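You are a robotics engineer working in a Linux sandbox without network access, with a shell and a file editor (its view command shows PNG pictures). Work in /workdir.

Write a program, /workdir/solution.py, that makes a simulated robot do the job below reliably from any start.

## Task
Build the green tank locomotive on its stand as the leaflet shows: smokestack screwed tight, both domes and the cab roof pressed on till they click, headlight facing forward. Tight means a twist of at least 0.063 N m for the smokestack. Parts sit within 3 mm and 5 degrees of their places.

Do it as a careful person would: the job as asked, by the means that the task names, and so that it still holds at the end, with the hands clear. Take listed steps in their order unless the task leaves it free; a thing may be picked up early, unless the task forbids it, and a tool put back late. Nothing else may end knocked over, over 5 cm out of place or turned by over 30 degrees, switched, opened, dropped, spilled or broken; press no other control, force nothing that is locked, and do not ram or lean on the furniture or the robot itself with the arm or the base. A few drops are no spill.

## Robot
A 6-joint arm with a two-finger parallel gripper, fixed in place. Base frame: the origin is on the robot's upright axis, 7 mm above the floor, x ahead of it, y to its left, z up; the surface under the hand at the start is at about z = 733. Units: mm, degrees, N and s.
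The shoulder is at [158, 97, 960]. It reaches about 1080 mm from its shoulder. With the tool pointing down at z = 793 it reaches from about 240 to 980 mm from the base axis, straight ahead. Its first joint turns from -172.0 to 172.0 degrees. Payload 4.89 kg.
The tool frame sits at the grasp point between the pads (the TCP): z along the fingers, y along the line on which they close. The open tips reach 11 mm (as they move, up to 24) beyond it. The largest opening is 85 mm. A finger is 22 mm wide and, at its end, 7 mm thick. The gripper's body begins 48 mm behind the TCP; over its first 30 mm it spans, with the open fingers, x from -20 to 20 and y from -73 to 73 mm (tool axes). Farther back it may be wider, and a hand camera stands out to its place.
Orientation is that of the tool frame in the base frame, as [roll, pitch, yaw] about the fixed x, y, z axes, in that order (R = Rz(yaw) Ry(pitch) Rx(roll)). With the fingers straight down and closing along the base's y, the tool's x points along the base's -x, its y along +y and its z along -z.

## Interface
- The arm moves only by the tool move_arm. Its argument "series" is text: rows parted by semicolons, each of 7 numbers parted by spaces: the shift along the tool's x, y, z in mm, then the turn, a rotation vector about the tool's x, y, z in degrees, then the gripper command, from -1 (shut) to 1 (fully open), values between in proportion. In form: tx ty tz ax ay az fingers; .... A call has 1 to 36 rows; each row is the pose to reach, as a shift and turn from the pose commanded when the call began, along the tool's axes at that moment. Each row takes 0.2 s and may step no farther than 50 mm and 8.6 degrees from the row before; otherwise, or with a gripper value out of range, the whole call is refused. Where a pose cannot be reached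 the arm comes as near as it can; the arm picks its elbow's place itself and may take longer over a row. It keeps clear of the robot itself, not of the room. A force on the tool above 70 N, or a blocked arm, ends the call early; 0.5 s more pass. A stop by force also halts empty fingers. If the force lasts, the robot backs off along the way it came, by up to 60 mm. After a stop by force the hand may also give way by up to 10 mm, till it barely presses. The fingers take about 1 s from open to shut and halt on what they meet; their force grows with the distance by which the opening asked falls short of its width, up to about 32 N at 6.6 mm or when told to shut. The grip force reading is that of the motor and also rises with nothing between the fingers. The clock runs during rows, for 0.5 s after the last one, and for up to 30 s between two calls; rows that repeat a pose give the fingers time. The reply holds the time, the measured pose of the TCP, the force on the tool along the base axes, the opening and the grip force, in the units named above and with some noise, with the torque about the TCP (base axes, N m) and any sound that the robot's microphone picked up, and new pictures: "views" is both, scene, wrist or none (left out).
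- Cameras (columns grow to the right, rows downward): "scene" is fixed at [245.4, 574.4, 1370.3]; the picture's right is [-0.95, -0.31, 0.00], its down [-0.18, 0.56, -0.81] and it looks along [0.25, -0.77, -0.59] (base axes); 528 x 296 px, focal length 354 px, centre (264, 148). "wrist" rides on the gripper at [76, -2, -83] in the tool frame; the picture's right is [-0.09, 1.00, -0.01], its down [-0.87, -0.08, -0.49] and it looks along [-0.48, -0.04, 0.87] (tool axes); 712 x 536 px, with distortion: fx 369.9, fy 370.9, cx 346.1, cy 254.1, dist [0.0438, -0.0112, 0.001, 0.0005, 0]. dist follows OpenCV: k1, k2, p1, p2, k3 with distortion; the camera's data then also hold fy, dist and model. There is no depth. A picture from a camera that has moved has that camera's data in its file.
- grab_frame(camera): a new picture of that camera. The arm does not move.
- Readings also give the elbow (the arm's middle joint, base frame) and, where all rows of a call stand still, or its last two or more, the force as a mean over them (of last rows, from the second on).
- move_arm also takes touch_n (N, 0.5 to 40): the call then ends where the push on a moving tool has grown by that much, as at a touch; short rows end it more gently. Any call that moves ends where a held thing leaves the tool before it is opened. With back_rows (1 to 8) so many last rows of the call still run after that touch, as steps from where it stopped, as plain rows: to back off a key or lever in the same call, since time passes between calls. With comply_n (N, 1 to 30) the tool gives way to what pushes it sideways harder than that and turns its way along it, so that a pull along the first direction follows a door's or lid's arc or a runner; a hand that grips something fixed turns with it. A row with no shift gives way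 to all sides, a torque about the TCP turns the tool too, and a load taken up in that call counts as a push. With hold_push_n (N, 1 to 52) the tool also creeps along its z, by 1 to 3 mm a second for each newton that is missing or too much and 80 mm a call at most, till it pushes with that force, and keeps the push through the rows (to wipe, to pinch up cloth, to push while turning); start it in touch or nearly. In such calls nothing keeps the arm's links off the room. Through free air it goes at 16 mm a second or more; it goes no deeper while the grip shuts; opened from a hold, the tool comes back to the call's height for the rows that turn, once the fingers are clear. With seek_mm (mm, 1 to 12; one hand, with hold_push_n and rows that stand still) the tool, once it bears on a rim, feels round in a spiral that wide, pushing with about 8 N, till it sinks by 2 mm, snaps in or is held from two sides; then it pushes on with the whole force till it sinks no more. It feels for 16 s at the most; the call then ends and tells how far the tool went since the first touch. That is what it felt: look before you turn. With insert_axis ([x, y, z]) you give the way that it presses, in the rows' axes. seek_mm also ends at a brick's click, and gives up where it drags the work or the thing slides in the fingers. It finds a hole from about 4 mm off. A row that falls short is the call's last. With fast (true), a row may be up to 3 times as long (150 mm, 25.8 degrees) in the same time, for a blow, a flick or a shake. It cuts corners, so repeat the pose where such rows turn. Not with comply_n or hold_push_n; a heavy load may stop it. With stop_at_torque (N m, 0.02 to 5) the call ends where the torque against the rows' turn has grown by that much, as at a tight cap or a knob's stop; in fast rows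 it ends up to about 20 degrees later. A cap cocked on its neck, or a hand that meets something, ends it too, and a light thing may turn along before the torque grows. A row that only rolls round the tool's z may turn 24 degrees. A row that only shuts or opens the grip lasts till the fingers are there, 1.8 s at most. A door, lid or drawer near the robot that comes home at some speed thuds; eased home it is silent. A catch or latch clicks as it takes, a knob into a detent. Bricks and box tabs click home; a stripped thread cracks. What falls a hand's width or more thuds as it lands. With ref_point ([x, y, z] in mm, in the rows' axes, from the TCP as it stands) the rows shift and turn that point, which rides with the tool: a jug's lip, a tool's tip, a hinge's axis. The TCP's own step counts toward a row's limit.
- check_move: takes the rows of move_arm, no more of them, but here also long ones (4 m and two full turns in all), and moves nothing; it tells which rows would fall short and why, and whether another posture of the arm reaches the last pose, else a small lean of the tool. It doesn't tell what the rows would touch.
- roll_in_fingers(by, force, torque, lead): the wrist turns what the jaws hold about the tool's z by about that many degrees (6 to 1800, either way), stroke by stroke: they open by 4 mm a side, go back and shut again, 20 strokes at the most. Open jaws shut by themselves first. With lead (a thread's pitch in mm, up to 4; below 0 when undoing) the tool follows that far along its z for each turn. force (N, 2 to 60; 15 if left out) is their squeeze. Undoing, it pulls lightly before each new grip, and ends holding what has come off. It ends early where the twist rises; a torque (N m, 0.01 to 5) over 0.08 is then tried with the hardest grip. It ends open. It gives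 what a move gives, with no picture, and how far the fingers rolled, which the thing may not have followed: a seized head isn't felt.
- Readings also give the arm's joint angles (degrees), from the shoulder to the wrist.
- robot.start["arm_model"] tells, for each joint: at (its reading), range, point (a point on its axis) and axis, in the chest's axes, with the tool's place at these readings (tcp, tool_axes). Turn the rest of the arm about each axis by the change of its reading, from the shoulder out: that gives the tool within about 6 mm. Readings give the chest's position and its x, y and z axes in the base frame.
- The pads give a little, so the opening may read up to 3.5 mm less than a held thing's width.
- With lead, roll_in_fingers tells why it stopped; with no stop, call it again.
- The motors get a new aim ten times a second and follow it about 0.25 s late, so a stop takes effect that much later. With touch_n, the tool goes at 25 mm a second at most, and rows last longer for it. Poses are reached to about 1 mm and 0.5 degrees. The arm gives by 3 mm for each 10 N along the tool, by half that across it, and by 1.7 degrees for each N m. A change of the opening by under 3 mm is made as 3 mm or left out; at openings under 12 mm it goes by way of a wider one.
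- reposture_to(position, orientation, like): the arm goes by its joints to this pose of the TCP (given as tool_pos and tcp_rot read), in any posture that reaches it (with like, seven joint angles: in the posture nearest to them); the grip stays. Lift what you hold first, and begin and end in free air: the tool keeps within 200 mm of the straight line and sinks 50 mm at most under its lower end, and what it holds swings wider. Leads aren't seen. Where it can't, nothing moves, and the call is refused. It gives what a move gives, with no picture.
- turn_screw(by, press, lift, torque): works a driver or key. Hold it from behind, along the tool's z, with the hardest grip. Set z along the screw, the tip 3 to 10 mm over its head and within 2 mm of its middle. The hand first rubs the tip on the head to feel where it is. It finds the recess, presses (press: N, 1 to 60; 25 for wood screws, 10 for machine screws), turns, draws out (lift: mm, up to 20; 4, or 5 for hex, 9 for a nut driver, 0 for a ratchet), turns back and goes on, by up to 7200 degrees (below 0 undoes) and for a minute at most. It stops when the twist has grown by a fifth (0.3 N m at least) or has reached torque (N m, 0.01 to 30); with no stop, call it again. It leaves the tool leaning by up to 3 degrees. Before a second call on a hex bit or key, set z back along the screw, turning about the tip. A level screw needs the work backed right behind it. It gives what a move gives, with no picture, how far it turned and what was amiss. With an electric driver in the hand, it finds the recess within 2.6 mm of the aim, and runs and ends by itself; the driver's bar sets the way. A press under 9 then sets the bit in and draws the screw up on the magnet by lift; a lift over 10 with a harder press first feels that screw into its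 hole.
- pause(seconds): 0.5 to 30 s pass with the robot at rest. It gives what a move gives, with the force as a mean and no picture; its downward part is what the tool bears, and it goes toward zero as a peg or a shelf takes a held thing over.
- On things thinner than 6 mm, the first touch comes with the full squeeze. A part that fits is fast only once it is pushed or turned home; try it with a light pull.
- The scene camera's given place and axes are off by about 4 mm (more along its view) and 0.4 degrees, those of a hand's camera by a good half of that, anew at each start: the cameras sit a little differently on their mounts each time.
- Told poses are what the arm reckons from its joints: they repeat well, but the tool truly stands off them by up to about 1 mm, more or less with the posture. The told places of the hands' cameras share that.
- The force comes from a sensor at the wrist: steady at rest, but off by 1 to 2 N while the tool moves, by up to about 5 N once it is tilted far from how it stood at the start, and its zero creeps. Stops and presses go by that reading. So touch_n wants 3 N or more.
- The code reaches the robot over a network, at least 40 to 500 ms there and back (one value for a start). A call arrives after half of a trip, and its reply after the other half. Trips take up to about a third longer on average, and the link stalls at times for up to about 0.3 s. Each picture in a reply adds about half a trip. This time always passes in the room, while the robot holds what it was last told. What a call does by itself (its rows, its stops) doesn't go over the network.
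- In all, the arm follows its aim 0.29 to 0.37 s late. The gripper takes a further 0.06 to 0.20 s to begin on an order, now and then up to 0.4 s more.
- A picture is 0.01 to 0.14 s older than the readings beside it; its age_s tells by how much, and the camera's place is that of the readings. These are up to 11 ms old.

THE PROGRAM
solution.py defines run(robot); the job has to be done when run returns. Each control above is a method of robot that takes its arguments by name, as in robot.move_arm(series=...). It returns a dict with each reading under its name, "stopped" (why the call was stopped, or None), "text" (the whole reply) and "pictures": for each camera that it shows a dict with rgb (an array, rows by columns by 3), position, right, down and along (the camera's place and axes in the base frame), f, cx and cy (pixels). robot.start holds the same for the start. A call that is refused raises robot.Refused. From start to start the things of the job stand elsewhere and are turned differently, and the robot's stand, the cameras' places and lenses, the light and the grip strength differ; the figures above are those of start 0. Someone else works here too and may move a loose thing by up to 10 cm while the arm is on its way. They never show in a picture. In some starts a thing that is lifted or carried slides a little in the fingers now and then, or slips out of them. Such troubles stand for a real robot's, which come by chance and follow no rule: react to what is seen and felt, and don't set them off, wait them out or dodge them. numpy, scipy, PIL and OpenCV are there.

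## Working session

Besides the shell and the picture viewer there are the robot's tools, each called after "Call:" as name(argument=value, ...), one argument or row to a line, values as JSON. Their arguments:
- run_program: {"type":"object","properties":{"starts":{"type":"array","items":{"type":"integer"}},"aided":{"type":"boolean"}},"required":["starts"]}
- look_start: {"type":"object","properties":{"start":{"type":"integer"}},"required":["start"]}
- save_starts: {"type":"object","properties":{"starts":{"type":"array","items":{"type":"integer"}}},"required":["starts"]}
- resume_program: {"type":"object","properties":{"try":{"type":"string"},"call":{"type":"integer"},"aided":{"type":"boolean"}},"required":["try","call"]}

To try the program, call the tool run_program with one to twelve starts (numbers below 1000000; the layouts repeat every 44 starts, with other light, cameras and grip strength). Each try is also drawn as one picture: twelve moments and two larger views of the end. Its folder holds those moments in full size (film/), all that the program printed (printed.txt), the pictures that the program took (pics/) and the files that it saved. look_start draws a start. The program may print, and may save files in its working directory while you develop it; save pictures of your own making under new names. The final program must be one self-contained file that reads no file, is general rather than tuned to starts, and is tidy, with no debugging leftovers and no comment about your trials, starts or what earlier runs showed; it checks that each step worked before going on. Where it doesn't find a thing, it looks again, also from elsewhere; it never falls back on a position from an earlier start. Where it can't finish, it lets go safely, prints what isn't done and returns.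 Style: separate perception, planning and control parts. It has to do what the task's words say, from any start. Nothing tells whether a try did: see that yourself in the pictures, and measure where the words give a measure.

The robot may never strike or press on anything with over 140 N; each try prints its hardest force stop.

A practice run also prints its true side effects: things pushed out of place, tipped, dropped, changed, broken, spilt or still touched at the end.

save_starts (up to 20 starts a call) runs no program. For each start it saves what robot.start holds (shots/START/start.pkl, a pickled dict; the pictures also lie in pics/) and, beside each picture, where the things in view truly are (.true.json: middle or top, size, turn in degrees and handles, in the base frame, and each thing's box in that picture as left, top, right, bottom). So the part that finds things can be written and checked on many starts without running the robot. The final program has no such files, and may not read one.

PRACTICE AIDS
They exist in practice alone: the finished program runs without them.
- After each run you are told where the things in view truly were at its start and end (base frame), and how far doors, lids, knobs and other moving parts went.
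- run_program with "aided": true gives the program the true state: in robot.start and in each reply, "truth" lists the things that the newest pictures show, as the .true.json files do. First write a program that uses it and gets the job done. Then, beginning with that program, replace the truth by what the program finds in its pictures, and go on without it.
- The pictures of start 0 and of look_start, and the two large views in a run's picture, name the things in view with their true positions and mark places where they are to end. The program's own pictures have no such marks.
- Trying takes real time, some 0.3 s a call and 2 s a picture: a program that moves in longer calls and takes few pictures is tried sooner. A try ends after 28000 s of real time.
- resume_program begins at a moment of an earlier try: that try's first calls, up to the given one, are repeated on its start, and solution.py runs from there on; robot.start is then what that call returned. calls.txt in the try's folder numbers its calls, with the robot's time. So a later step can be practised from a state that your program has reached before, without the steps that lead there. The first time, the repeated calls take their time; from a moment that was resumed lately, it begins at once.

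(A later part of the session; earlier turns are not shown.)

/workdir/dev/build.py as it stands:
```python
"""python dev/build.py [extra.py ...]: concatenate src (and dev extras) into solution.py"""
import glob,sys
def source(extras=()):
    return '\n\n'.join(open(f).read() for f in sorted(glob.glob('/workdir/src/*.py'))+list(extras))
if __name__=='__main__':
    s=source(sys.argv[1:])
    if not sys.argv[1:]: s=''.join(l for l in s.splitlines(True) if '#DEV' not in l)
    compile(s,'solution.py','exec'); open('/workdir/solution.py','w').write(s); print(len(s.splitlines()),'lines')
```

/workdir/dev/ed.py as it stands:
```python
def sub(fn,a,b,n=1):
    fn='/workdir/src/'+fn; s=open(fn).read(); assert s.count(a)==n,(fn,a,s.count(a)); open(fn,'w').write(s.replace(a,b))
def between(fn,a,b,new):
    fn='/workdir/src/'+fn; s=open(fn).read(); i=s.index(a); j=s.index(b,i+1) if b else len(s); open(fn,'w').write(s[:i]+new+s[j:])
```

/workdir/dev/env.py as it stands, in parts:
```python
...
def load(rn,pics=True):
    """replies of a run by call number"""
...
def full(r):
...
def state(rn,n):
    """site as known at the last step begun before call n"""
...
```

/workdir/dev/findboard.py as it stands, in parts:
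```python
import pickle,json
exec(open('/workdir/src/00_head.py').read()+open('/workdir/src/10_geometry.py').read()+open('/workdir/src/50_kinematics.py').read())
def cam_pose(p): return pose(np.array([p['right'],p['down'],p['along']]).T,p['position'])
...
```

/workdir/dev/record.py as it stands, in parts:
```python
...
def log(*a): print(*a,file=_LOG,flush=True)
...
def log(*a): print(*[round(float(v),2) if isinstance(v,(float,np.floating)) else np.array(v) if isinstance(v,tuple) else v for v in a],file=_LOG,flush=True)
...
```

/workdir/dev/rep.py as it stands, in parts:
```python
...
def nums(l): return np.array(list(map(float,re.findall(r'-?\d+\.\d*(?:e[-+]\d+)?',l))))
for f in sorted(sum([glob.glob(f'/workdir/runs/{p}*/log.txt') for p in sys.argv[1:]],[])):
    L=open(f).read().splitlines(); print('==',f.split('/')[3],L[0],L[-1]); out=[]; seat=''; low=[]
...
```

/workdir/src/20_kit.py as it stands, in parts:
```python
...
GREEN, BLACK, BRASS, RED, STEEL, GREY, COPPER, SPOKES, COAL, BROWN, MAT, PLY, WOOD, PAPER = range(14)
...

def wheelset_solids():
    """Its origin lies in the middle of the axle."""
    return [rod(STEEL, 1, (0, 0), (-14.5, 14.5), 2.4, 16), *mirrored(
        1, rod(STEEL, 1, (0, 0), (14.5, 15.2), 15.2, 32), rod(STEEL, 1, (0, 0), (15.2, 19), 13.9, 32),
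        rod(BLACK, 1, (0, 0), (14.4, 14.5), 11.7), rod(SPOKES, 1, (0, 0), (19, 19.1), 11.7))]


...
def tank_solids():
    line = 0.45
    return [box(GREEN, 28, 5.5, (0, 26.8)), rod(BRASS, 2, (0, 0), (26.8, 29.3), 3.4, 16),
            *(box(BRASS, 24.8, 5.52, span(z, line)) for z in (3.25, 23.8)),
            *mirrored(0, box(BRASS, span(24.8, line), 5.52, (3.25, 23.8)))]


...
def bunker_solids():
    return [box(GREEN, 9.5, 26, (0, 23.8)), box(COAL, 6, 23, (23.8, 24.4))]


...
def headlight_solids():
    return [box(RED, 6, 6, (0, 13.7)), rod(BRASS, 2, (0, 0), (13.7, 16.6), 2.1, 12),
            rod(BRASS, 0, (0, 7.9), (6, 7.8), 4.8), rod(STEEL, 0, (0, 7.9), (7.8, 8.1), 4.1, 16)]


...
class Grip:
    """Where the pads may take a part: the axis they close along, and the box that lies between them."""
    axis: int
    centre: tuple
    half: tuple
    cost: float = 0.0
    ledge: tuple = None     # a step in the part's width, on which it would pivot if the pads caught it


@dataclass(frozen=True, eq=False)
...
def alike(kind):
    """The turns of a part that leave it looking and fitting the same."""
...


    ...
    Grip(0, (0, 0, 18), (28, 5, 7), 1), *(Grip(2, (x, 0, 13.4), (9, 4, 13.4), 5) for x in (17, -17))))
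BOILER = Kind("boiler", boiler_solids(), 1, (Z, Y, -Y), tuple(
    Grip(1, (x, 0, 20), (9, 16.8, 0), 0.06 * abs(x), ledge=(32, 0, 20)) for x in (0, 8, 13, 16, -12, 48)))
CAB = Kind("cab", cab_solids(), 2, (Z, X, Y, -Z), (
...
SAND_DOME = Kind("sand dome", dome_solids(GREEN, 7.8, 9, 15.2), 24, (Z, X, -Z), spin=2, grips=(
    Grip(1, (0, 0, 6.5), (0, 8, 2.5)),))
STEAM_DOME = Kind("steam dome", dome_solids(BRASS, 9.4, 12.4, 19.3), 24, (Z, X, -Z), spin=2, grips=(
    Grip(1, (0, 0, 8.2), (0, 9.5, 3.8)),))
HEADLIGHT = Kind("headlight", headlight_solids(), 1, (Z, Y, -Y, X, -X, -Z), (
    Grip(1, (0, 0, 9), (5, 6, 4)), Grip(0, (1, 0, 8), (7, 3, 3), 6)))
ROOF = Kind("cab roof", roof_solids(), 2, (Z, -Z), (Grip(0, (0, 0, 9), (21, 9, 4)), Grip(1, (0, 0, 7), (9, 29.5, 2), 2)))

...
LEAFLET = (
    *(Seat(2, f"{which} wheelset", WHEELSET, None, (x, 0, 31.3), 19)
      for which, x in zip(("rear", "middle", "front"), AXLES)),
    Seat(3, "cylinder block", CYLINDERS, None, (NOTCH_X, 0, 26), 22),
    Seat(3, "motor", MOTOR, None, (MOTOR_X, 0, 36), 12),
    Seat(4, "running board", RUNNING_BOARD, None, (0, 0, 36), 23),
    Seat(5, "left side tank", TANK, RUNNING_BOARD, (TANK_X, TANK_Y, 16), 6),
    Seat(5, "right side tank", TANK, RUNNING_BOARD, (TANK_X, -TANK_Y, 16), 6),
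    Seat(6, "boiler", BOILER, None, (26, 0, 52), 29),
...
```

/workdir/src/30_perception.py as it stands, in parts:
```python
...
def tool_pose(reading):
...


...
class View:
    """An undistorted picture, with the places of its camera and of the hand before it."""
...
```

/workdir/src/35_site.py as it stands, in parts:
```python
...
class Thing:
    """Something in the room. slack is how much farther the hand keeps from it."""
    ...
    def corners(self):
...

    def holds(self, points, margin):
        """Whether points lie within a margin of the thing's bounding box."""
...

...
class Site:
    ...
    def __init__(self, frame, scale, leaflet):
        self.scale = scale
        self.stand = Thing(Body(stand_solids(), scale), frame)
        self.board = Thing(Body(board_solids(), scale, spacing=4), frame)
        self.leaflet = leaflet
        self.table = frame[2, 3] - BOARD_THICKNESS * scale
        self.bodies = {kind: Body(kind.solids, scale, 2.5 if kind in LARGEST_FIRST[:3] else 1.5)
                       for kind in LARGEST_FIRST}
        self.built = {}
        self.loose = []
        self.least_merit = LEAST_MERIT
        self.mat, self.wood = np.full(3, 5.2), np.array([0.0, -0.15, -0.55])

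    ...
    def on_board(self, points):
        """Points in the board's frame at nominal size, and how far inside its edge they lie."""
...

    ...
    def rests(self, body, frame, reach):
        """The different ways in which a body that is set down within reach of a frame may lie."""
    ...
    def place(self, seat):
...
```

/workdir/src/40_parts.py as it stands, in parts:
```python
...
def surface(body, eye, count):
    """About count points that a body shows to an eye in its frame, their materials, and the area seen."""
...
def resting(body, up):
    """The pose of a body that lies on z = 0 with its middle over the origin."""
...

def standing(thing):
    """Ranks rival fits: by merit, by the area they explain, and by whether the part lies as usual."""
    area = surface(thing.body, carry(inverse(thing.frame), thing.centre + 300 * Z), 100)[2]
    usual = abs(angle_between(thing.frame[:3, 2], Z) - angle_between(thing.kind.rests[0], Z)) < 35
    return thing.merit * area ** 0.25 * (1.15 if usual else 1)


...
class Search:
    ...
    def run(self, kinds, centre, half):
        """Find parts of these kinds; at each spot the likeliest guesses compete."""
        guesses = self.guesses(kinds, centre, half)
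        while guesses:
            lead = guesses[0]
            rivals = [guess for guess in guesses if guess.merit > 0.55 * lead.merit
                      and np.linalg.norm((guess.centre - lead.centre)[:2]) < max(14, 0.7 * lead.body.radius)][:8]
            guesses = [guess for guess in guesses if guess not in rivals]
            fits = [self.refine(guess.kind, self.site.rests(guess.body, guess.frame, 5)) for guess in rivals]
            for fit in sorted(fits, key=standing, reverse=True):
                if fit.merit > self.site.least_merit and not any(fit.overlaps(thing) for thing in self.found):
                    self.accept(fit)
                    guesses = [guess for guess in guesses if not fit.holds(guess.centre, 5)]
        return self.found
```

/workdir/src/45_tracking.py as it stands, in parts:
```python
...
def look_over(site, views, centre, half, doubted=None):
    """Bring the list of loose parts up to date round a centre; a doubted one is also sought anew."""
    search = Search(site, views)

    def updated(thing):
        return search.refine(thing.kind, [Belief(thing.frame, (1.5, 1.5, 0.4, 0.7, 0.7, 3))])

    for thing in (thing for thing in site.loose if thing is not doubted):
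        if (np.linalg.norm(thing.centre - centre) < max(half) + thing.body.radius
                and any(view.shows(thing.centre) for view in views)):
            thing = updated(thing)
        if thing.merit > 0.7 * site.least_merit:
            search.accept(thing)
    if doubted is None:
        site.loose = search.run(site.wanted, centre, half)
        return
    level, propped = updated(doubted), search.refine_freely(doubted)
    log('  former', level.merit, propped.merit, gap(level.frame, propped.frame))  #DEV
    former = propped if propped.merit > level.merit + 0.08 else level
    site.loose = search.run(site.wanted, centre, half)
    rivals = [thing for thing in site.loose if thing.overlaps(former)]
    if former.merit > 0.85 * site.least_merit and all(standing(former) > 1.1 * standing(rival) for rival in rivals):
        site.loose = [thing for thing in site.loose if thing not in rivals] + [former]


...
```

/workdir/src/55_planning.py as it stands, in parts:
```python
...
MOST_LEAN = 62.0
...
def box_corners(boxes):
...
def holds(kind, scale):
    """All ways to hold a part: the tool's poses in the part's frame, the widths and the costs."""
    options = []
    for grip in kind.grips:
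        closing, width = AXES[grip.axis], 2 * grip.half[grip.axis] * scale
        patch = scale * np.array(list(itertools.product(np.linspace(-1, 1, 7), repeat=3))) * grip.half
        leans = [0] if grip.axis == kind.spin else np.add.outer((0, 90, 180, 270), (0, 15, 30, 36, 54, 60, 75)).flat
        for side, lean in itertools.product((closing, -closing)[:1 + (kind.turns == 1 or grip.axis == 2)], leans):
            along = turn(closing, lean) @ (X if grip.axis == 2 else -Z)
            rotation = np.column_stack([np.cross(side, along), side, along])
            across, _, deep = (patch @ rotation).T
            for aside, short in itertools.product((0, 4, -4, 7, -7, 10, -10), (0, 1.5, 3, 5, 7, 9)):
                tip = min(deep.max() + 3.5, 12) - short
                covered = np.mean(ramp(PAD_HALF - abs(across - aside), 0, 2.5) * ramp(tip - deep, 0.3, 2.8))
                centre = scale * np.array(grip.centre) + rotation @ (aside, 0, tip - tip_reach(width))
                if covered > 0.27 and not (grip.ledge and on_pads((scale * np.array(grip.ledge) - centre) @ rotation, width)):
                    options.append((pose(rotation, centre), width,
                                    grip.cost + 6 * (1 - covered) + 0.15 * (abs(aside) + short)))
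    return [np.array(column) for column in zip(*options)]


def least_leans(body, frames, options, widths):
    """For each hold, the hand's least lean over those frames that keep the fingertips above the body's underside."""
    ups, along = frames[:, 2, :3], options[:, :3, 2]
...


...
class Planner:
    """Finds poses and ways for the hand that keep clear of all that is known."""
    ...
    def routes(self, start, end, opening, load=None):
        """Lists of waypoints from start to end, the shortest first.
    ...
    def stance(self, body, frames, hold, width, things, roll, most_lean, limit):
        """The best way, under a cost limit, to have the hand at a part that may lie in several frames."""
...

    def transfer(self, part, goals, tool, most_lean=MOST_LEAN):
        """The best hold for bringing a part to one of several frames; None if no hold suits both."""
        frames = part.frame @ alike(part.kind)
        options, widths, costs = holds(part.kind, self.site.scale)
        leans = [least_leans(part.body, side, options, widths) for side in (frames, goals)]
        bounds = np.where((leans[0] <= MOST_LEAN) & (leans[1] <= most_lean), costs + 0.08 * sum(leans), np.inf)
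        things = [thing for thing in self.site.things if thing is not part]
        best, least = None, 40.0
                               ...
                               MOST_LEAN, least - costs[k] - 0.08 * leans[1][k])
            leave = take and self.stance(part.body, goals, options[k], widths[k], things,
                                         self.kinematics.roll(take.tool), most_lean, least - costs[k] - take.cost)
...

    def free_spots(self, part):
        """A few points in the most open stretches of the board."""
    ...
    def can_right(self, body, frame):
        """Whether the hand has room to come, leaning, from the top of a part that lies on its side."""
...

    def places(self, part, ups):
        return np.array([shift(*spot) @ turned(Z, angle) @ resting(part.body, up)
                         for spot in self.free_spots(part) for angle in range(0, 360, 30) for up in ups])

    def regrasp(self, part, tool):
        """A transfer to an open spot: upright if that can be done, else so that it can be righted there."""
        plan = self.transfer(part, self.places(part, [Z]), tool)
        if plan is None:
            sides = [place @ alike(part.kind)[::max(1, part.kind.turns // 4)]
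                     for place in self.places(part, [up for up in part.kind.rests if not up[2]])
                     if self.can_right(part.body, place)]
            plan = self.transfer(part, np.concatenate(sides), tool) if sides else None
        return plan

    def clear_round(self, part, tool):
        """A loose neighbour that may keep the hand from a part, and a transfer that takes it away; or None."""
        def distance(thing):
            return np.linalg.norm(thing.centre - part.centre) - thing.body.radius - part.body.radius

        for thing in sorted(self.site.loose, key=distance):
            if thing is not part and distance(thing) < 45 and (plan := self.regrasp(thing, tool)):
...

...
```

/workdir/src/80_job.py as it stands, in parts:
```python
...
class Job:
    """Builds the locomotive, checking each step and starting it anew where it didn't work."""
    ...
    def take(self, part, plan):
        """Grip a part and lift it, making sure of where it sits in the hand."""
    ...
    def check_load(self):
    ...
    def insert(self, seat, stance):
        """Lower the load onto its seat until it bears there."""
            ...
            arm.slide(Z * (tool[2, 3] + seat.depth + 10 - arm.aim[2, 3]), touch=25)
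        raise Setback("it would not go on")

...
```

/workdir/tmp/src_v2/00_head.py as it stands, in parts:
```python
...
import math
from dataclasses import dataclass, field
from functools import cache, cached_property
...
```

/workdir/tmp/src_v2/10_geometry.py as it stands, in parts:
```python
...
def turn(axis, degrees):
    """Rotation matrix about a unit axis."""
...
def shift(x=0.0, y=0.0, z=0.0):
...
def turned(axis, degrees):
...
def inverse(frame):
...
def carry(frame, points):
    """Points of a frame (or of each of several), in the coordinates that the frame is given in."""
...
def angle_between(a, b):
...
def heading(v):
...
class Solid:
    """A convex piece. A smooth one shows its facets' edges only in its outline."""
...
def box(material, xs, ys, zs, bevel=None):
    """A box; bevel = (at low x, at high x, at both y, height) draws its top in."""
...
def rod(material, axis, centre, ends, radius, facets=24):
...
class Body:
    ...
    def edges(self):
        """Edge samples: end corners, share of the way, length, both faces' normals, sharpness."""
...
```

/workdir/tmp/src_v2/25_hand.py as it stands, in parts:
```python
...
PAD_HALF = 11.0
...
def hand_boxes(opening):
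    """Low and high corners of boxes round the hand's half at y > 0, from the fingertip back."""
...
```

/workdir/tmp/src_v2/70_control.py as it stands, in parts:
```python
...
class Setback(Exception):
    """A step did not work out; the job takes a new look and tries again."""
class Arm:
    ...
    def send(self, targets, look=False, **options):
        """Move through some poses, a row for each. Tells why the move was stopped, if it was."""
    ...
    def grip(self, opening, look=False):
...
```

```bash
cd /workdir && sed -n 108,190p src/10_geometry.py; sed -n 212,226p src/10_geometry.py; grep -n "\.corners" src/3[5]*.py src/4*.py src/5*.py src/8*.py | cut -c1-170
```

```text
        trials = np.vstack([best, mean + draws @ np.linalg.cholesky(covariance).T])
        scores = score(trials)
        elite = trials[np.argsort(-scores)[:count // 7]]
        covariance = 0.3 * covariance + 0.7 * (elite - mean).T @ (elite - mean) / len(elite)
        best, mean = elite[0], elite.mean(axis=0)
    return best, float(scores.max())


@dataclass
class Solid:
    """A convex piece. A smooth one shows its facets' edges only in its outline."""
    material: int
    corners: np.ndarray
    smooth: bool = False


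def span(middle, half):
    return middle - half, middle + half


def box(material, xs, ys, zs, bevel=None):
    """A box; bevel = (at low x, at high x, at both y, height) draws its top in."""
    xs, ys, zs = (span(0, v) if np.isscalar(v) else v for v in (xs, ys, zs))
    if bevel is None:
        return Solid(material, np.array(list(itertools.product(xs, ys, zs)), float))
    low, high, side, height = bevel
    lower = itertools.product(xs, ys, (zs[0], zs[1] - height))
    top = itertools.product((xs[0] + low, xs[1] - high), (ys[0] + side, ys[1] - side), zs[1:])
    return Solid(material, np.array([*lower, *top], float))


def lathe(material, axis, centre, profile, facets=24):
    """A turned solid along axis 0, 1 or 2; profile lists (place along the axis, radius)."""
    angles = (np.arange(facets) + 0.5) * 2 * np.pi / facets
    circle = np.column_stack([np.cos(angles), np.sin(angles)]) * (1 + (np.pi / facets) ** 2 / 4)
    rings = [np.insert(circle * radius + centre, axis, at, axis=1) for at, radius in profile]
    return Solid(material, np.vstack(rings), smooth=True)


def rod(material, axis, centre, ends, radius, facets=24):
    return lathe(material, axis, centre, [(at, radius) for at in ends], facets)


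def mirrored(axis, *solids):
    """The solids together with their mirror images."""
    flip = 1 - 2 * AXES[axis]
    return [*solids, *(Solid(s.material, s.corners * flip, s.smooth) for s in solids)]


class Body:
    """A rigid thing: a union of convex solids, with points sampled along their edges."""

    def __init__(self, solids, scale=1.0, spacing=2.0):
        self.solids = [Solid(s.material, s.corners * scale, s.smooth) for s in solids]
        self.corners = np.vstack([s.corners for s in self.solids])
        self.low, self.high = self.corners.min(axis=0), self.corners.max(axis=0)
        self.centre = (self.low + self.high) / 2
        self.radius = float(np.linalg.norm(self.corners - self.centre, axis=1).max())
        self.spacing = spacing
        self.hulls = [ConvexHull(s.corners) for s in self.solids]
        self.planes = [np.unique(h.equations.round(6), axis=0).astype(np.float32) for h in self.hulls]
        self.bounds = np.array([(s.corners.min(axis=0), s.corners.max(axis=0)) for s in self.solids])

    @cached_property
    def edges(self):
        """Edge samples: end corners, share of the way, length, both faces' normals, sharpness."""
        samples, first = [], 0
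        for solid, hull in zip(self.solids, self.hulls):
            normals = hull.equations[:, :3]
            for face, k in np.argwhere(hull.neighbors > np.arange(len(normals))[:, None]):
                a, b = normals[face], normals[hull.neighbors[face, k]]
                i, j = np.delete(hull.simplices[face], k) + first
                length = np.linalg.norm(self.corners[i] - self.corners[j])
                if a @ b > 0.9999 or length < 0.7:
                    continue
                count = math.ceil(length / self.spacing)
                sharp = a @ b < (0.7 if solid.smooth else 0.95)
                samples += [((i, j), (n + 0.5) / count, length / count, (a, b), sharp)
                            for n in range(count)]
            first += len(solid.corners)
        return [np.array(column) for column in zip(*samples)]

    def cast(self, origins, directions):
            depth[rays], material[rays] = hit[good], solid.material
            normal[rays] = planes[front[:, good].argmax(axis=0), :3]
        return depth, material, normal

    @cached_property
    def wire(self):
        """A thin set of points along all edges, for collision checks."""
        ends, share = self.edges[:2]
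        points = self.corners[ends[:, 0]] * (1 - share[:, None]) + self.corners[ends[:, 1]] * share[:, None]
        return points[np.unique(np.floor(points / self.spacing), axis=0, return_index=True)[1]]

    def distance(self, points):
        """A lower bound of each point's distance from the body, negative inside."""
        return np.min([(p[:, :3] @ points.T + p[:, 3:]).max(axis=0) for p in self.planes], axis=0)
src/35_site.py:24:        return carry(self.frame, self.body.corners)
src/40_parts.py:85:    flat = (body.corners - body.centre) @ across
src/40_parts.py:97:    return shift(z=-carry(frame, body.corners)[:, 2].min()) @ frame
src/40_parts.py:144:            if view.read(view.free, carry(frame, body.corners)[None]).mean() > 0.3:
src/45_tracking.py:75:    body = Body([Solid(solid.material, carry(inverse(former) @ thing.frame, solid.corners), solid.smooth)
src/55_planning.py:58:    clear = ups @ tips.T - PAD_HALF * abs(ups @ options[:, :3, 0].T) > (ups @ body.corners.T).min(axis=1, keepdims=True)
src/55_planning.py:102:            least = max(corners[:, 2].min() - thing.corners[:, 2].max(),
src/55_planning.py:286:        foot = np.append(part.centre[:2], part.corners[:, 2].min() + 3 + tip_reach(0))
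```

```bash
cd /workdir && cat > tmp/e.py <<'E'
import sys; sys.path.insert(0,'dev')
from ed import *
sub('00_head.py','from dataclasses import dataclass, field','from dataclasses import dataclass, field, replace')
sub('10_geometry.py','''only in its outline."""
    material: int
    corners: np.ndarray
    smooth: bool = False
''','''only in its outline; trim bears no weight."""
    material: int
    corners: np.ndarray
    smooth: bool = False
    trim: bool = False
''')
sub('10_geometry.py','Solid(s.material, s.corners * flip, s.smooth)','replace(s, corners=s.corners * flip)')
sub('10_geometry.py','''[Solid(s.material, s.corners * scale, s.smooth) for s in solids]
        self.corners = np.vstack([s.corners for s in self.solids])
''','''[replace(s, corners=s.corners * scale) for s in solids]
        self.corners = np.vstack([s.corners for s in self.solids])
        self.bears = np.concatenate([[not s.trim] * len(s.corners) for s in self.solids])
''')
sub('10_geometry.py','''        """A thin set of points along all edges, for collision checks."""
        ends, share = self.edges[:2]
''','''        """A thin set of points along the edges that bear, for collision checks."""
        ends, share = (column[self.bears[self.edges[0][:, 0]]] for column in self.edges[:2])
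''')
sub('10_geometry.py','''    def distance(self, points):''','''    def lowest(self, frames):
        """The height of the body's underside in a frame, or in each of several."""
        return carry(frames, self.corners[self.bears])[..., 2].min(axis=-1)

    def distance(self, points):''')
sub('45_tracking.py','Solid(solid.material, carry(inverse(former) @ thing.frame, solid.corners), solid.smooth)','replace(solid, corners=carry(inverse(former) @ thing.frame, solid.corners))')
sub('40_parts.py','shift(z=-carry(frame, body.corners)[:, 2].min()) @ frame','shift(z=-body.lowest(frame)) @ frame')
sub('55_planning.py','part.corners[:, 2].min() + 3','part.body.lowest(part.frame) + 3')
sub('55_planning.py','''    clear = ups @ tips.T - PAD_HALF * abs(ups @ options[:, :3, 0].T) > (ups @ body.corners.T).min(axis=1, keepdims=True)
''','''    clear = carry(frames, tips)[..., 2] - PAD_HALF * abs(ups @ options[:, :3, 0].T) > body.lowest(frames)[:, None]
''')
sub('20_kit.py','def wheelset_solids','''def socket(material, xs, ys):
    """The dark mouth of a hole in a part's underside."""
    return replace(box(material, xs, ys, (-0.1, 0)), trim=True)


def brass_cap(ends, radius):
    return replace(rod(BRASS, 2, (0, 0), ends, radius, 16), trim=True)


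def wheelset_solids''')
sub('20_kit.py','rod(BRASS, 2, (0, 0), (26.8, 29.3), 3.4, 16),','brass_cap((26.8, 29.3), 3.4), socket(BLACK, 12.3, 2.5),')
sub('20_kit.py','box(COAL, 6, 23, (23.8, 24.4))]','box(COAL, 6, 23, (23.8, 24.4)), socket(BLACK, 3.1, 10.3)]')
sub('20_kit.py','rod(BRASS, 2, (0, 0), (13.7, 16.6), 2.1, 12),','brass_cap((13.7, 16.6), 2.1), socket(SPOKES, 2.6, 2.6),')
between('40_parts.py','def standing','@cache','''def standing(site, thing):
    """Ranks rival fits: by merit, by the area they explain, and by whether the part lies as is to be expected."""
    area = surface(thing.body, carry(inverse(thing.frame), thing.centre + 300 * Z), 100)[2]
    usual = abs(angle_between(thing.frame[:3, 2], Z) - angle_between(thing.kind.rests[0], Z)) < 35
    return thing.merit * area ** 0.25 * (1.15 if usual else 1.2 if thing.kind in site.misfits else 1)


''')
sub('40_parts.py','sorted(fits, key=standing, reverse=True)','sorted(fits, key=lambda fit: -standing(self.site, fit))')
sub('45_tracking.py','''    if former.merit > 0.85 * site.least_merit and all(standing(former) > 1.1 * standing(rival) for rival in rivals):''','''    if (former.merit > 0.85 * site.least_merit
            and all(standing(site, former) > 1.1 * standing(site, rival) for rival in rivals)):''')
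sub('35_site.py','''        self.loose = []
        self.least''','''        self.loose = []
        self.misfits = set()    # kinds of part that would not go on, and may have been taken the wrong way up
        self.least''')
sub('80_job.py','''        raise Setback("it would not go on")''','''        site.misfits.add(seat.kind)
        raise Setback("it would not go on")''')
E
python tmp/e.py; cat > tmp/q.py <<'E'
import sys; sys.path.insert(0,'dev')
from env import *
rn='032_start29'; R=load(rn); s=state(rn,436)
for ns,P in (((437,439),(-385,66,0)),((454,456),(-214,23,0)),((458,460),(-214,23,0)),((478,480),(-214,23,0))):
    s.loose=[]; V=[View(full(R[n]),correction=s.C) for n in ns]; look_over(s,V,carry(s.board.frame,np.array(P)*s.scale),(57,57))
    for t in s.loose: G=inverse(s.board.frame)@t.frame; print(ns,round(t.merit,2),G[2,:3],round(heading(G[:3,0])),G[:3,3])
pl=Planner(s.d['start']); pl.site=s; pl.floor=s.table; part=s.loose[0]; seat=SEATS['headlight']; tool=V[0].tool
for k in range(4):
    t0=time.time(); plan=pl.transfer(part,s.place(seat)@alike(seat.kind),tool,25); direct=bool(plan)
    plan=plan or pl.regrasp(part,tool)
    if not plan: print('NONE'); break
    print(direct,np.array([time.time()-t0,plan.width,plan.take.cost,plan.leave.cost]),(inverse(plan.take.part)@plan.take.tool)[:3,2:].T.ravel(),plan.leave.part[2,:3])
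    if direct: break
    part.frame=plan.leave.part
E
python tmp/q.py
```

```text
(437, 439) 0.64 [-0.    0.01  1.  ] 62 [-359.8    61.38   -0.28]
(454, 456) 0.7 [ 0.    0.01 -1.  ] -145 [-199.62   21.43   12.69]
(458, 460) 0.67 [ 0.01 -0.   -1.  ] -145 [-199.56   21.9    12.91]
(478, 480) 0.63 [ 0.01  0.   -1.  ] -145 [-199.02   22.03   12.77]
NONE
```

```bash
cd /workdir && python - <<'E'
import sys; sys.path.insert(0,'dev')
from ed import *
sub('20_kit.py','Grip(1, (0, 0, 9), (5, 6, 4)), Grip(0, (1, 0, 8), (7, 3, 3), 6)))','Grip(1, (0, 0, 9), (5, 6, 4)), Grip(1, (0, 0, 4.5), (5, 6, 4), 4), Grip(0, (1, 0, 8), (7, 3, 3), 6),\n    Grip(2, (0, 0, 6.85), (5, 5, 6.85), 6)))')
E
cat > dev/t20.py <<'E'
from env import *
rn=sys.argv[1]; s=state(rn,9999); pl=Planner(s.d['start']); pl.site=s; pl.floor=s.table; tool=tool_pose(s.d['start']); allb=dict(s.built)
for seat in LEAFLET:
    if seat.name in('middle wheelset','front wheelset','right side tank') or (sys.argv[2:] and seat.name not in sys.argv[2:]): continue
    s.built={k:v for k,v in allb.items() if LEAFLET.index(k)<LEAFLET.index(seat)}; body=s.bodies[seat.kind]; out=[]
    for up in seat.kind.rests:
        part=Thing(body,s.board.frame@shift(-230,60)@turned(Z,35)@resting(body,up),seat.kind,1.5); s.loose=[part]; nm=lambda u:'+-'[int(u.sum()<0)]+'xyz'[abs(u).argmax()]; o=nm(up); t0=time.time()
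        for k in range(5):
            plan=pl.transfer(part,s.place(seat)@alike(seat.kind),tool,25)
            if plan: o+=' ok'; break
            plan=pl.regrasp(part,tool)
            if not plan: o+=' NONE'; break
            part.frame=plan.leave.part; o+='>'+nm(part.frame[2,:3])
        out.append(o+f' {time.time()-t0:.0f}s')
    print(seat.name,' | '.join(out),flush=True)
E
cd dev && timeout 560 python t20.py 032_start29
```

```text
rear wheelset +z ok 0s | +y>+z ok 0s
cylinder block +z ok 0s | +x>+z ok 1s | -z>+x>+z ok 2s
motor +z ok 0s | +x>+z ok 0s | -z>+x>+z ok 1s
running board +z ok 0s | -z NONE 0s | +y NONE 0s | -y NONE 0s
left side tank +z ok 0s | +y>+z ok 1s | -z>-x>+z ok 1s | +x>+z ok 1s
boiler +z ok 1s | +y NONE 0s | -y NONE 0s
cab +z ok 0s | +x>+z ok 0s | +y>+z ok 0s | -z>-x>+z ok 1s
coal bunker +z ok 0s | +x>+z ok 1s | -z>-y>+z ok 2s | +y>+z ok 2s
smokestack +x>+z ok 2s | +z ok 0s | -z>+x>+z ok 5s
sand dome +z ok 1s | +x>+x>+x>+x>+x>+x 2s | -z NONE 0s
steam dome +z ok 1s | +x>+x>+x>+x>+x>+x 3s | -z>+x>+x>+x>+x>+x 3s
cab roof +z ok 0s | -z NONE 0s
headlight +z ok 0s | +y>+y>+y>+y>+y>+y 10s | -y>-y>-y>-y>-y>-y 11s | +x>+x>+x>+x>+x>+x 5s | -x>-x>-x>-x>-x>-x 12s | -z>-x>-x>-x>-x>-x 10s
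```

```bash
cd /workdir && for f in runs/0[12]*/log.txt runs/032*/log.txt; do awk -v f=$f '/ call /{s=$1" "$2} /left the tool|slipped out/{print f, s}' $f; done | sed 's/runs\///;s/\/log.txt//' | tr '\n' ';'; python - <<'E'
import sys; sys.path.insert(0,'dev')
from ed import *
between('55_planning.py','    def places(self','    def clear_round','''    def places(self, part, ups):
        return np.array([shift(*spot) @ turned(Z, angle) @ resting(part.body, up)
                         for spot in self.free_spots(part) for angle in range(0, 360, 30) for up in ups])

    def to_any(self, part, places, tool):
        """A transfer to one of some places; the part is let go a little above it if the fingers reach below it."""
        plans = (self.transfer(part, shift(z=height) @ places, tool) for height in (0, 2, 4, 7))
        return next(filter(None, plans), None)

    def regrasp(self, part, tool):
        """A transfer to an open spot: upright if that can be done, else so that it can be righted there."""
        plan = self.to_any(part, self.places(part, [Z]), tool)
        if plan is None:
            sides = [place @ alike(part.kind)[::max(1, part.kind.turns // 4)]
                     for place in self.places(part, [up for up in part.kind.rests if not up[2]])
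                     if self.can_right(part.body, place)]
            plan = self.to_any(part, np.concatenate(sides), tool) if sides else None
        return plan

''')
sub('20_kit.py','''if the pads caught it
''','''if the pads caught it
    roll: float = 0.0       # degrees by which the grip is turned round the part's length
''')
sub('20_kit.py','''1, (Z, Y, -Y), tuple(
    Grip(1, (x, 0, 20), (9, 16.8, 0), 0.06 * abs(x), ledge=(32, 0, 20)) for x in (0, 8, 13, 16, -12, 48)))''','''1, (Z, Y, -Y), (
    *(Grip(1, (x, 0, 20), (9, 16.8, 0), 0.06 * abs(x), ledge=(32, 0, 20)) for x in (0, 8, 13, 16, -12, 48)),
    *(Grip(1, (-15, 0, 20), (9, 17.3, 0), 10, roll=roll) for roll in (61, -61))))''')
sub('20_kit.py','''2, (Z, -Z), (Grip(0, (0, 0, 9), (21, 9, 4)), Grip(1, (0, 0, 7), (9, 29.5, 2), 2)))''','''2, (Z, -Z, X), (
    Grip(0, (0, 0, 9), (21, 9, 4)), *(Grip(1, (x, 0, 7), (9, 29.5, 2), 2 + abs(x) / 3) for x in (0, 12, -12))))''')
sub('55_planning.py','''            across, _, deep = (patch @ rotation).T
''','''            across, _, deep = (patch @ rotation).T
            rotation = turn(X, grip.roll) @ rotation
''')
E
cd dev && echo && timeout 560 python t20.py 032_start29 boiler "sand dome" "steam dome" "cab roof" headlight smokestack
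```

```text
028_start24 coal bunker;028_start7 smokestack 0;028_start7 smokestack 1;032_start29 headlight 0;
boiler +z ok 1s | +y>+y>+y>+y>+y>+y 11s | -y>-y>-y>-y>-y>-y 6s
smokestack +x>+z ok 2s | +z ok 0s | -z>+x>+z ok 5s
sand dome +z ok 1s | +x>+x>+x>+x>+x>+x 2s | -z NONE 1s
steam dome +z ok 0s | +x>+x>+x>+x>+x>+x 8s | -z>+x>+x>+x>+x>+x 7s
cab roof +z ok 0s | -z>-x>+z ok 4s | +x>+z ok 2s
headlight +z ok 0s | +y>+y>+y>+y>+y>+y 9s | -y>-y>-y>-y>-y>-y 11s | +x>+x>+x>+x>+x>+x 5s | -x>-x>-x>-x>-x>-x 12s | -z>-x>-x>-x>-x>-x 11s
```

```bash
cd /workdir && cat > tmp/q.py <<'E'
import sys; sys.path.insert(0,'dev')
from env import *
s=state('032_start29',9999); pl=Planner(s.d['start']); pl.site=s; pl.floor=s.table
for kind,up in ((HEADLIGHT,X),(SAND_DOME,X),(STEAM_DOME,X),(BOILER,Y)):
    body=s.bodies[kind]; options,widths,costs=holds(kind,s.scale)
    F=resting(body,up)@alike(kind); G=resting(body,Z)[None]
    a,b=(least_leans(body,f,options,widths) for f in (F,G)); print(kind.name,len(options),(a<=62).sum(),((a<=62)&(b<=62)).sum())
    rows=[]
    for k in np.flatnonzero(a<=62):
        t=G[0]@options[k]
        if -t[2,2]>0.46:
            c=box_corners(hand_boxes(widths[k]+8)); c=np.vstack([c,c*(1,-1,1)]); f=F[np.argmin((F@options[k])[:,2,2])]
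            rows.append((carry(t,c)[:,2].min(),carry(f@options[k],c)[:,2].min(),a[k],costs[k]))
    print(np.array(sorted(rows)[::-1][:5]))
E
python tmp/q.py
```

```text
headlight 7960 528 0
[[ -2.28   1.17  60.     5.38]
 [ -2.28 -41.65  60.     5.38]
 [ -2.29   2.28  54.     6.64]
 [ -2.29 -27.78  54.     6.64]
 [ -3.78   3.76  60.     6.73]]
sand dome 596 272 2
[[  1.9   -2.51  52.24   4.25]
 [ -0.55  -2.41  55.11   3.43]
 [ -0.7   -1.01  52.24   3.78]
 [ -1.45  -2.31  52.24   1.25]
 [ -1.66 -41.38  60.     5.67]]
steam dome 682 336 20
[[ 6.71 -3.33 55.11  6.57]
 [ 5.82 -2.96 52.24  5.27]
 [ 4.28 -1.57 55.11  5.98]
 [ 3.23 -1.46 52.24  3.54]
 [ 3.1  -3.19 55.11  3.31]]
boiler 11312 1008 28
[[-9.06  1.2  29.   15.74]
 [-9.06  1.2  29.   15.74]
 [-9.06  1.2  29.   15.74]
 [-9.06  1.2  29.   15.74]
 [-9.06  1.2  29.   14.66]]
```

```bash
cd /workdir && python - <<'E'
import sys; sys.path.insert(0,'dev')
from ed import *
between('55_planning.py','def least_leans','@dataclass\nclass Stance','''def least_leans(frames, grounds, options, widths):
    """For each hold, the hand's least lean over those of a part's frames that keep the fingertips above the ground."""
    ups, along = frames[:, 2, :3], options[:, :3, 2]
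    tips = options[:, :3, 3] + along * np.vectorize(tip_reach)(widths)[:, None]
    clear = carry(frames, tips)[..., 2] - PAD_HALF * abs(ups @ options[:, :3, 0].T) > grounds[:, None]
    return np.degrees(np.arccos(np.clip(np.where(clear, -ups @ along.T, -1).max(axis=0), -1, 1)))


''')
sub('55_planning.py','''    def transfer(self, part, goals, tool, most_lean=MOST_LEAN):
        """The best hold for bringing a part to one of several frames; None if no hold suits both."""''','''    def transfer(self, part, goals, tool, most_lean=MOST_LEAN, height=0.0):
        """The best hold for bringing a part to one of several frames, or a height above it; None if no hold suits both."""''')
sub('55_planning.py','''least_leans(part.body, side, options, widths) for side in (frames, goals)]
''','''least_leans(side, part.body.lowest(side), options, widths) for side in (frames, goals)]
''')
sub('55_planning.py','''self.stance(part.body, goals, options[k], widths[k], things,''','''self.stance(part.body, shift(z=height) @ goals, options[k], widths[k], things,''')
sub('55_planning.py','self.transfer(part, shift(z=height) @ places, tool) for height in (0, 2, 4, 7))','self.transfer(part, places, tool, height=height) for height in (0, 3, 6, 8, 11))')
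E
cd dev && timeout 560 python t20.py 032_start29 boiler "sand dome" "steam dome" "cab roof" headlight smokestack; timeout 300 python t20.py 032_start28 boiler "sand dome" "steam dome" "cab roof" headlight smokestack
```

```text
boiler +z ok 1s | +y>+z ok 3s | -y>+z ok 1s
smokestack +x>+z ok 2s | +z ok 0s | -z>+x>+z ok 5s
sand dome +z ok 1s | +x>+x>+x>+x>+x>+x 2s | -z NONE 1s
steam dome +z ok 1s | +x>+x>+x>+x>+x>+x 10s | -z>+x>+x>+x>+x>+x 8s
cab roof +z ok 0s | -z>-x>+z ok 4s | +x>+z ok 2s
headlight +z ok 0s | +y>+y>+y>+y>+y>+y 10s | -y>-y>-y>-y>-y>-y 12s | +x>+x>+x>+x>+x>+x 5s | -x>-x>-x>-x>-x>-x 13s | -z>-x>-x>-x>-x>-x 11s
boiler +z ok 1s | +y>+z ok 4s | -y>+z ok 2s
smokestack +x>+z ok 1s | +z ok 0s | -z>+x>+z ok 4s
sand dome +z ok 1s | +x>-x>-x>-x>-x>-x 2s | -z NONE 1s
steam dome +z ok 1s | +x>-x>-x>-x>-x>-x 11s | -z>+x>-x>+x>+x>+x 14s
cab roof +z ok 0s | -z>+x>+z ok 3s | +x>+z ok 3s
headlight +z ok 0s | +y>+y>+y>+y>+y>+y 8s | -y>-y>-y>-y>-y>-y 12s | +x>+x>+x>+x>+x>+x 4s | -x>-x>+z ok 3s | -z>-x>+z ok 2s
```

```bash
cd /workdir && python - <<'E'
import sys; sys.path.insert(0,'dev')
from ed import *
sub('55_planning.py','''[least_leans(side, part.body.lowest(side), options, widths) for side in (frames, goals)]
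''','''[least_leans(side, part.body.lowest(side) - below, options, widths)
                 for side, below in ((frames, 0), (goals, height))]
''')
E
cd dev && (timeout 560 python t20.py 032_start29 boiler "sand dome" "steam dome" headlight & timeout 500 python t20.py 032_start28 boiler "sand dome" "steam dome" headlight > ../tmp/o.txt; wait; cat ../tmp/o.txt)
```

```text
boiler +z ok 1s | +y>+z ok 3s | -y>+z ok 1s
sand dome +z ok 1s | +x>+z ok 1s | -z>-x>+z ok 3s
steam dome +z ok 1s | +x>+z ok 2s | -z>+x>+z ok 4s
headlight +z ok 0s | +y>+z ok 1s | -y>+z ok 1s | +x>+z ok 1s | -x>+z ok 1s | -z>-x>+z ok 2s
boiler +z ok 1s | +y>+z ok 4s | -y>+z ok 2s
sand dome +z ok 1s | +x>+z ok 2s | -z>-x>+z ok 4s
steam dome +z ok 1s | +x>+z ok 3s | -z>+x>+z ok 5s
headlight +z ok 0s | +y>+z ok 1s | -y>+z ok 1s | +x>+z ok 2s | -x>+z ok 1s | -z>-x>+z ok 1s
```

```bash
cd /workdir && cat > dev/mkstate.py <<'E'
"""python dev/mkstate.py run from to: a state file for resuming at a later call of the same step (no loose parts known)"""
import sys; sys.path.insert(0,'/workdir/dev')
from env import *
rn,a,b=sys.argv[1],int(sys.argv[2]),int(sys.argv[3]); r=load(rn)[b]; d=pickle.load(open(f'/workdir/runs/{rn}/state_{a}.pkl','rb'))
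d.update(t=r['time_s'],pos=r['tool_pos'],loose=[],opening=r['width']); pickle.dump(d,open(f'/workdir/runs/{rn}/state_{b}.pkl','wb'))
E
python dev/mkstate.py 032_start29 435 452; python dev/build.py dev/record.py
```

```text
2582 lines
```

Call:
resume_program(
  try="032_start29",
  call=452,
)

```text
start 29: the program ran to its end; ended at 1378 s after 80 calls; force stops 0; side effects: none; picture: runs/033_start29/film.png
truly, at the start (base frame, mm): red driving wheelset middle [621.0, 4.0, 766.0], turned -25.0 degrees; red driving wheelset middle [681.0, -393.0, 766.0], turned 13.0 degrees; red driving wheelset middle [497.0, -157.0, 762.0], turned -90.0 degrees; can motor middle [626.0, -202.0, 769.0], turned -36.0 degrees; cylinder block middle [783.0, -85.0, 762.0], turned -168.0 degrees; running board middle [507.0, -332.0, 763.0], turned -123.0 degrees; side tank middle [706.0, -89.0, 765.0], turned 83.0 degrees; side tank middle [479.0, -241.0, 765.0], turned -120.0 degrees; green boiler middle [524.0, -703.0, 771.0], turned 96.0 degrees; green cab middle [285.0, -640.0, 771.0], turned -16.0 degrees; coal bunker middle [341.0, -396.0, 757.0], turned 158.0 degrees; red headlight middle [364.0, -644.0, 759.0], turned -59.0 degrees; cab roof middle [307.0, -531.0, 760.0], turned 155.0 degrees; smokestack middle [569.0, -601.0, 760.0], turned -164.0 degrees; green sand dome middle [433.0, -581.0, 760.0], turned 84.0 degrees; brass steam dome middle [321.0, -487.0, 762.0], turned -72.0 degrees
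truly, at the end (base frame, mm): red driving wheelset middle [588.0, -394.0, 782.0], turned -121.0 degrees; red driving wheelset middle [605.0, -365.0, 782.0], turned 59.0 degrees; red driving wheelset middle [623.0, -337.0, 782.0], turned -121.0 degrees; cylinder block middle [638.0, -312.0, 787.0], turned -121.0 degrees; running board middle [603.0, -368.0, 797.0], turned -121.0 degrees; side tank middle [584.0, -358.0, 814.0], turned 59.0 degrees; side tank middle [621.0, -381.0, 814.0], turned -121.0 degrees; green boiler middle [615.0, -348.0, 823.0], turned -122.0 degrees; green cab middle [576.0, -414.0, 823.0], turned 59.0 degrees; coal bunker middle [562.0, -438.0, 813.0], turned -121.0 degrees; red headlight middle [643.0, -303.0, 843.0], turned -121.0 degrees; cab roof middle [576.0, -414.0, 847.0], turned -121.0 degrees; smokestack middle [634.0, -318.0, 848.0], turned 63.0 degrees; green sand dome middle [617.0, -346.0, 844.0], turned 103.0 degrees; brass steam dome middle [599.0, -375.0, 846.0], turned -46.0 degrees; locomotive frame stand middle [603.0, -368.0, 780.0], turned -121.0 degrees
The locomotive is built.
```

```bash
cd /workdir && python dev/rep.py 033 | cut -c1-300; cat > dev/exp_drop.py <<'E'
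_ins=Job.insert; _DONE=set(); _RNG=None
def _i2(self,seat,stance):
    global _RNG
    if _RNG is None: _RNG=np.random.default_rng(int(abs(self.site.stand.frame[0,3])*1000))
    if seat not in _DONE:
        _DONE.add(seat); arm=self.arm
        if _RNG.random()<0.6:
            end=shift(z=seat.depth+8)@stance.part@inverse(self.load.frame)
            way=next(self.planner.routes(arm.aim,end,arm.width,self.load),None)
            if way:
                rows=arm.rows(way,0.6); k=int(_RNG.integers(len(rows))); rows=rows[:k+1]
                for i in range(0,len(rows),30): arm.send(rows[i:i+30]+rows[i:i+30][-1:])
                o=arm.opening; arm.grip(min(85,arm.width+10)); arm.grip(o); log('DROP',self.site.on_board(carry(arm.tool,self.load.centre))[0].round()); self.check_load()
    return _ins(self,seat,stance)
Job.insert=_i2
E
python dev/build.py dev/record.py dev/exp_drop.py
```

```text
== 033_start29 headlight 0 call 0 1191.8 END 80 961.67 MB 304 cpu 14.18
   : regrasp | regrasp | heading [(0.36, 137), (0.16, 66), (0.25, 74), (0.0, 35)]
2599 lines
```

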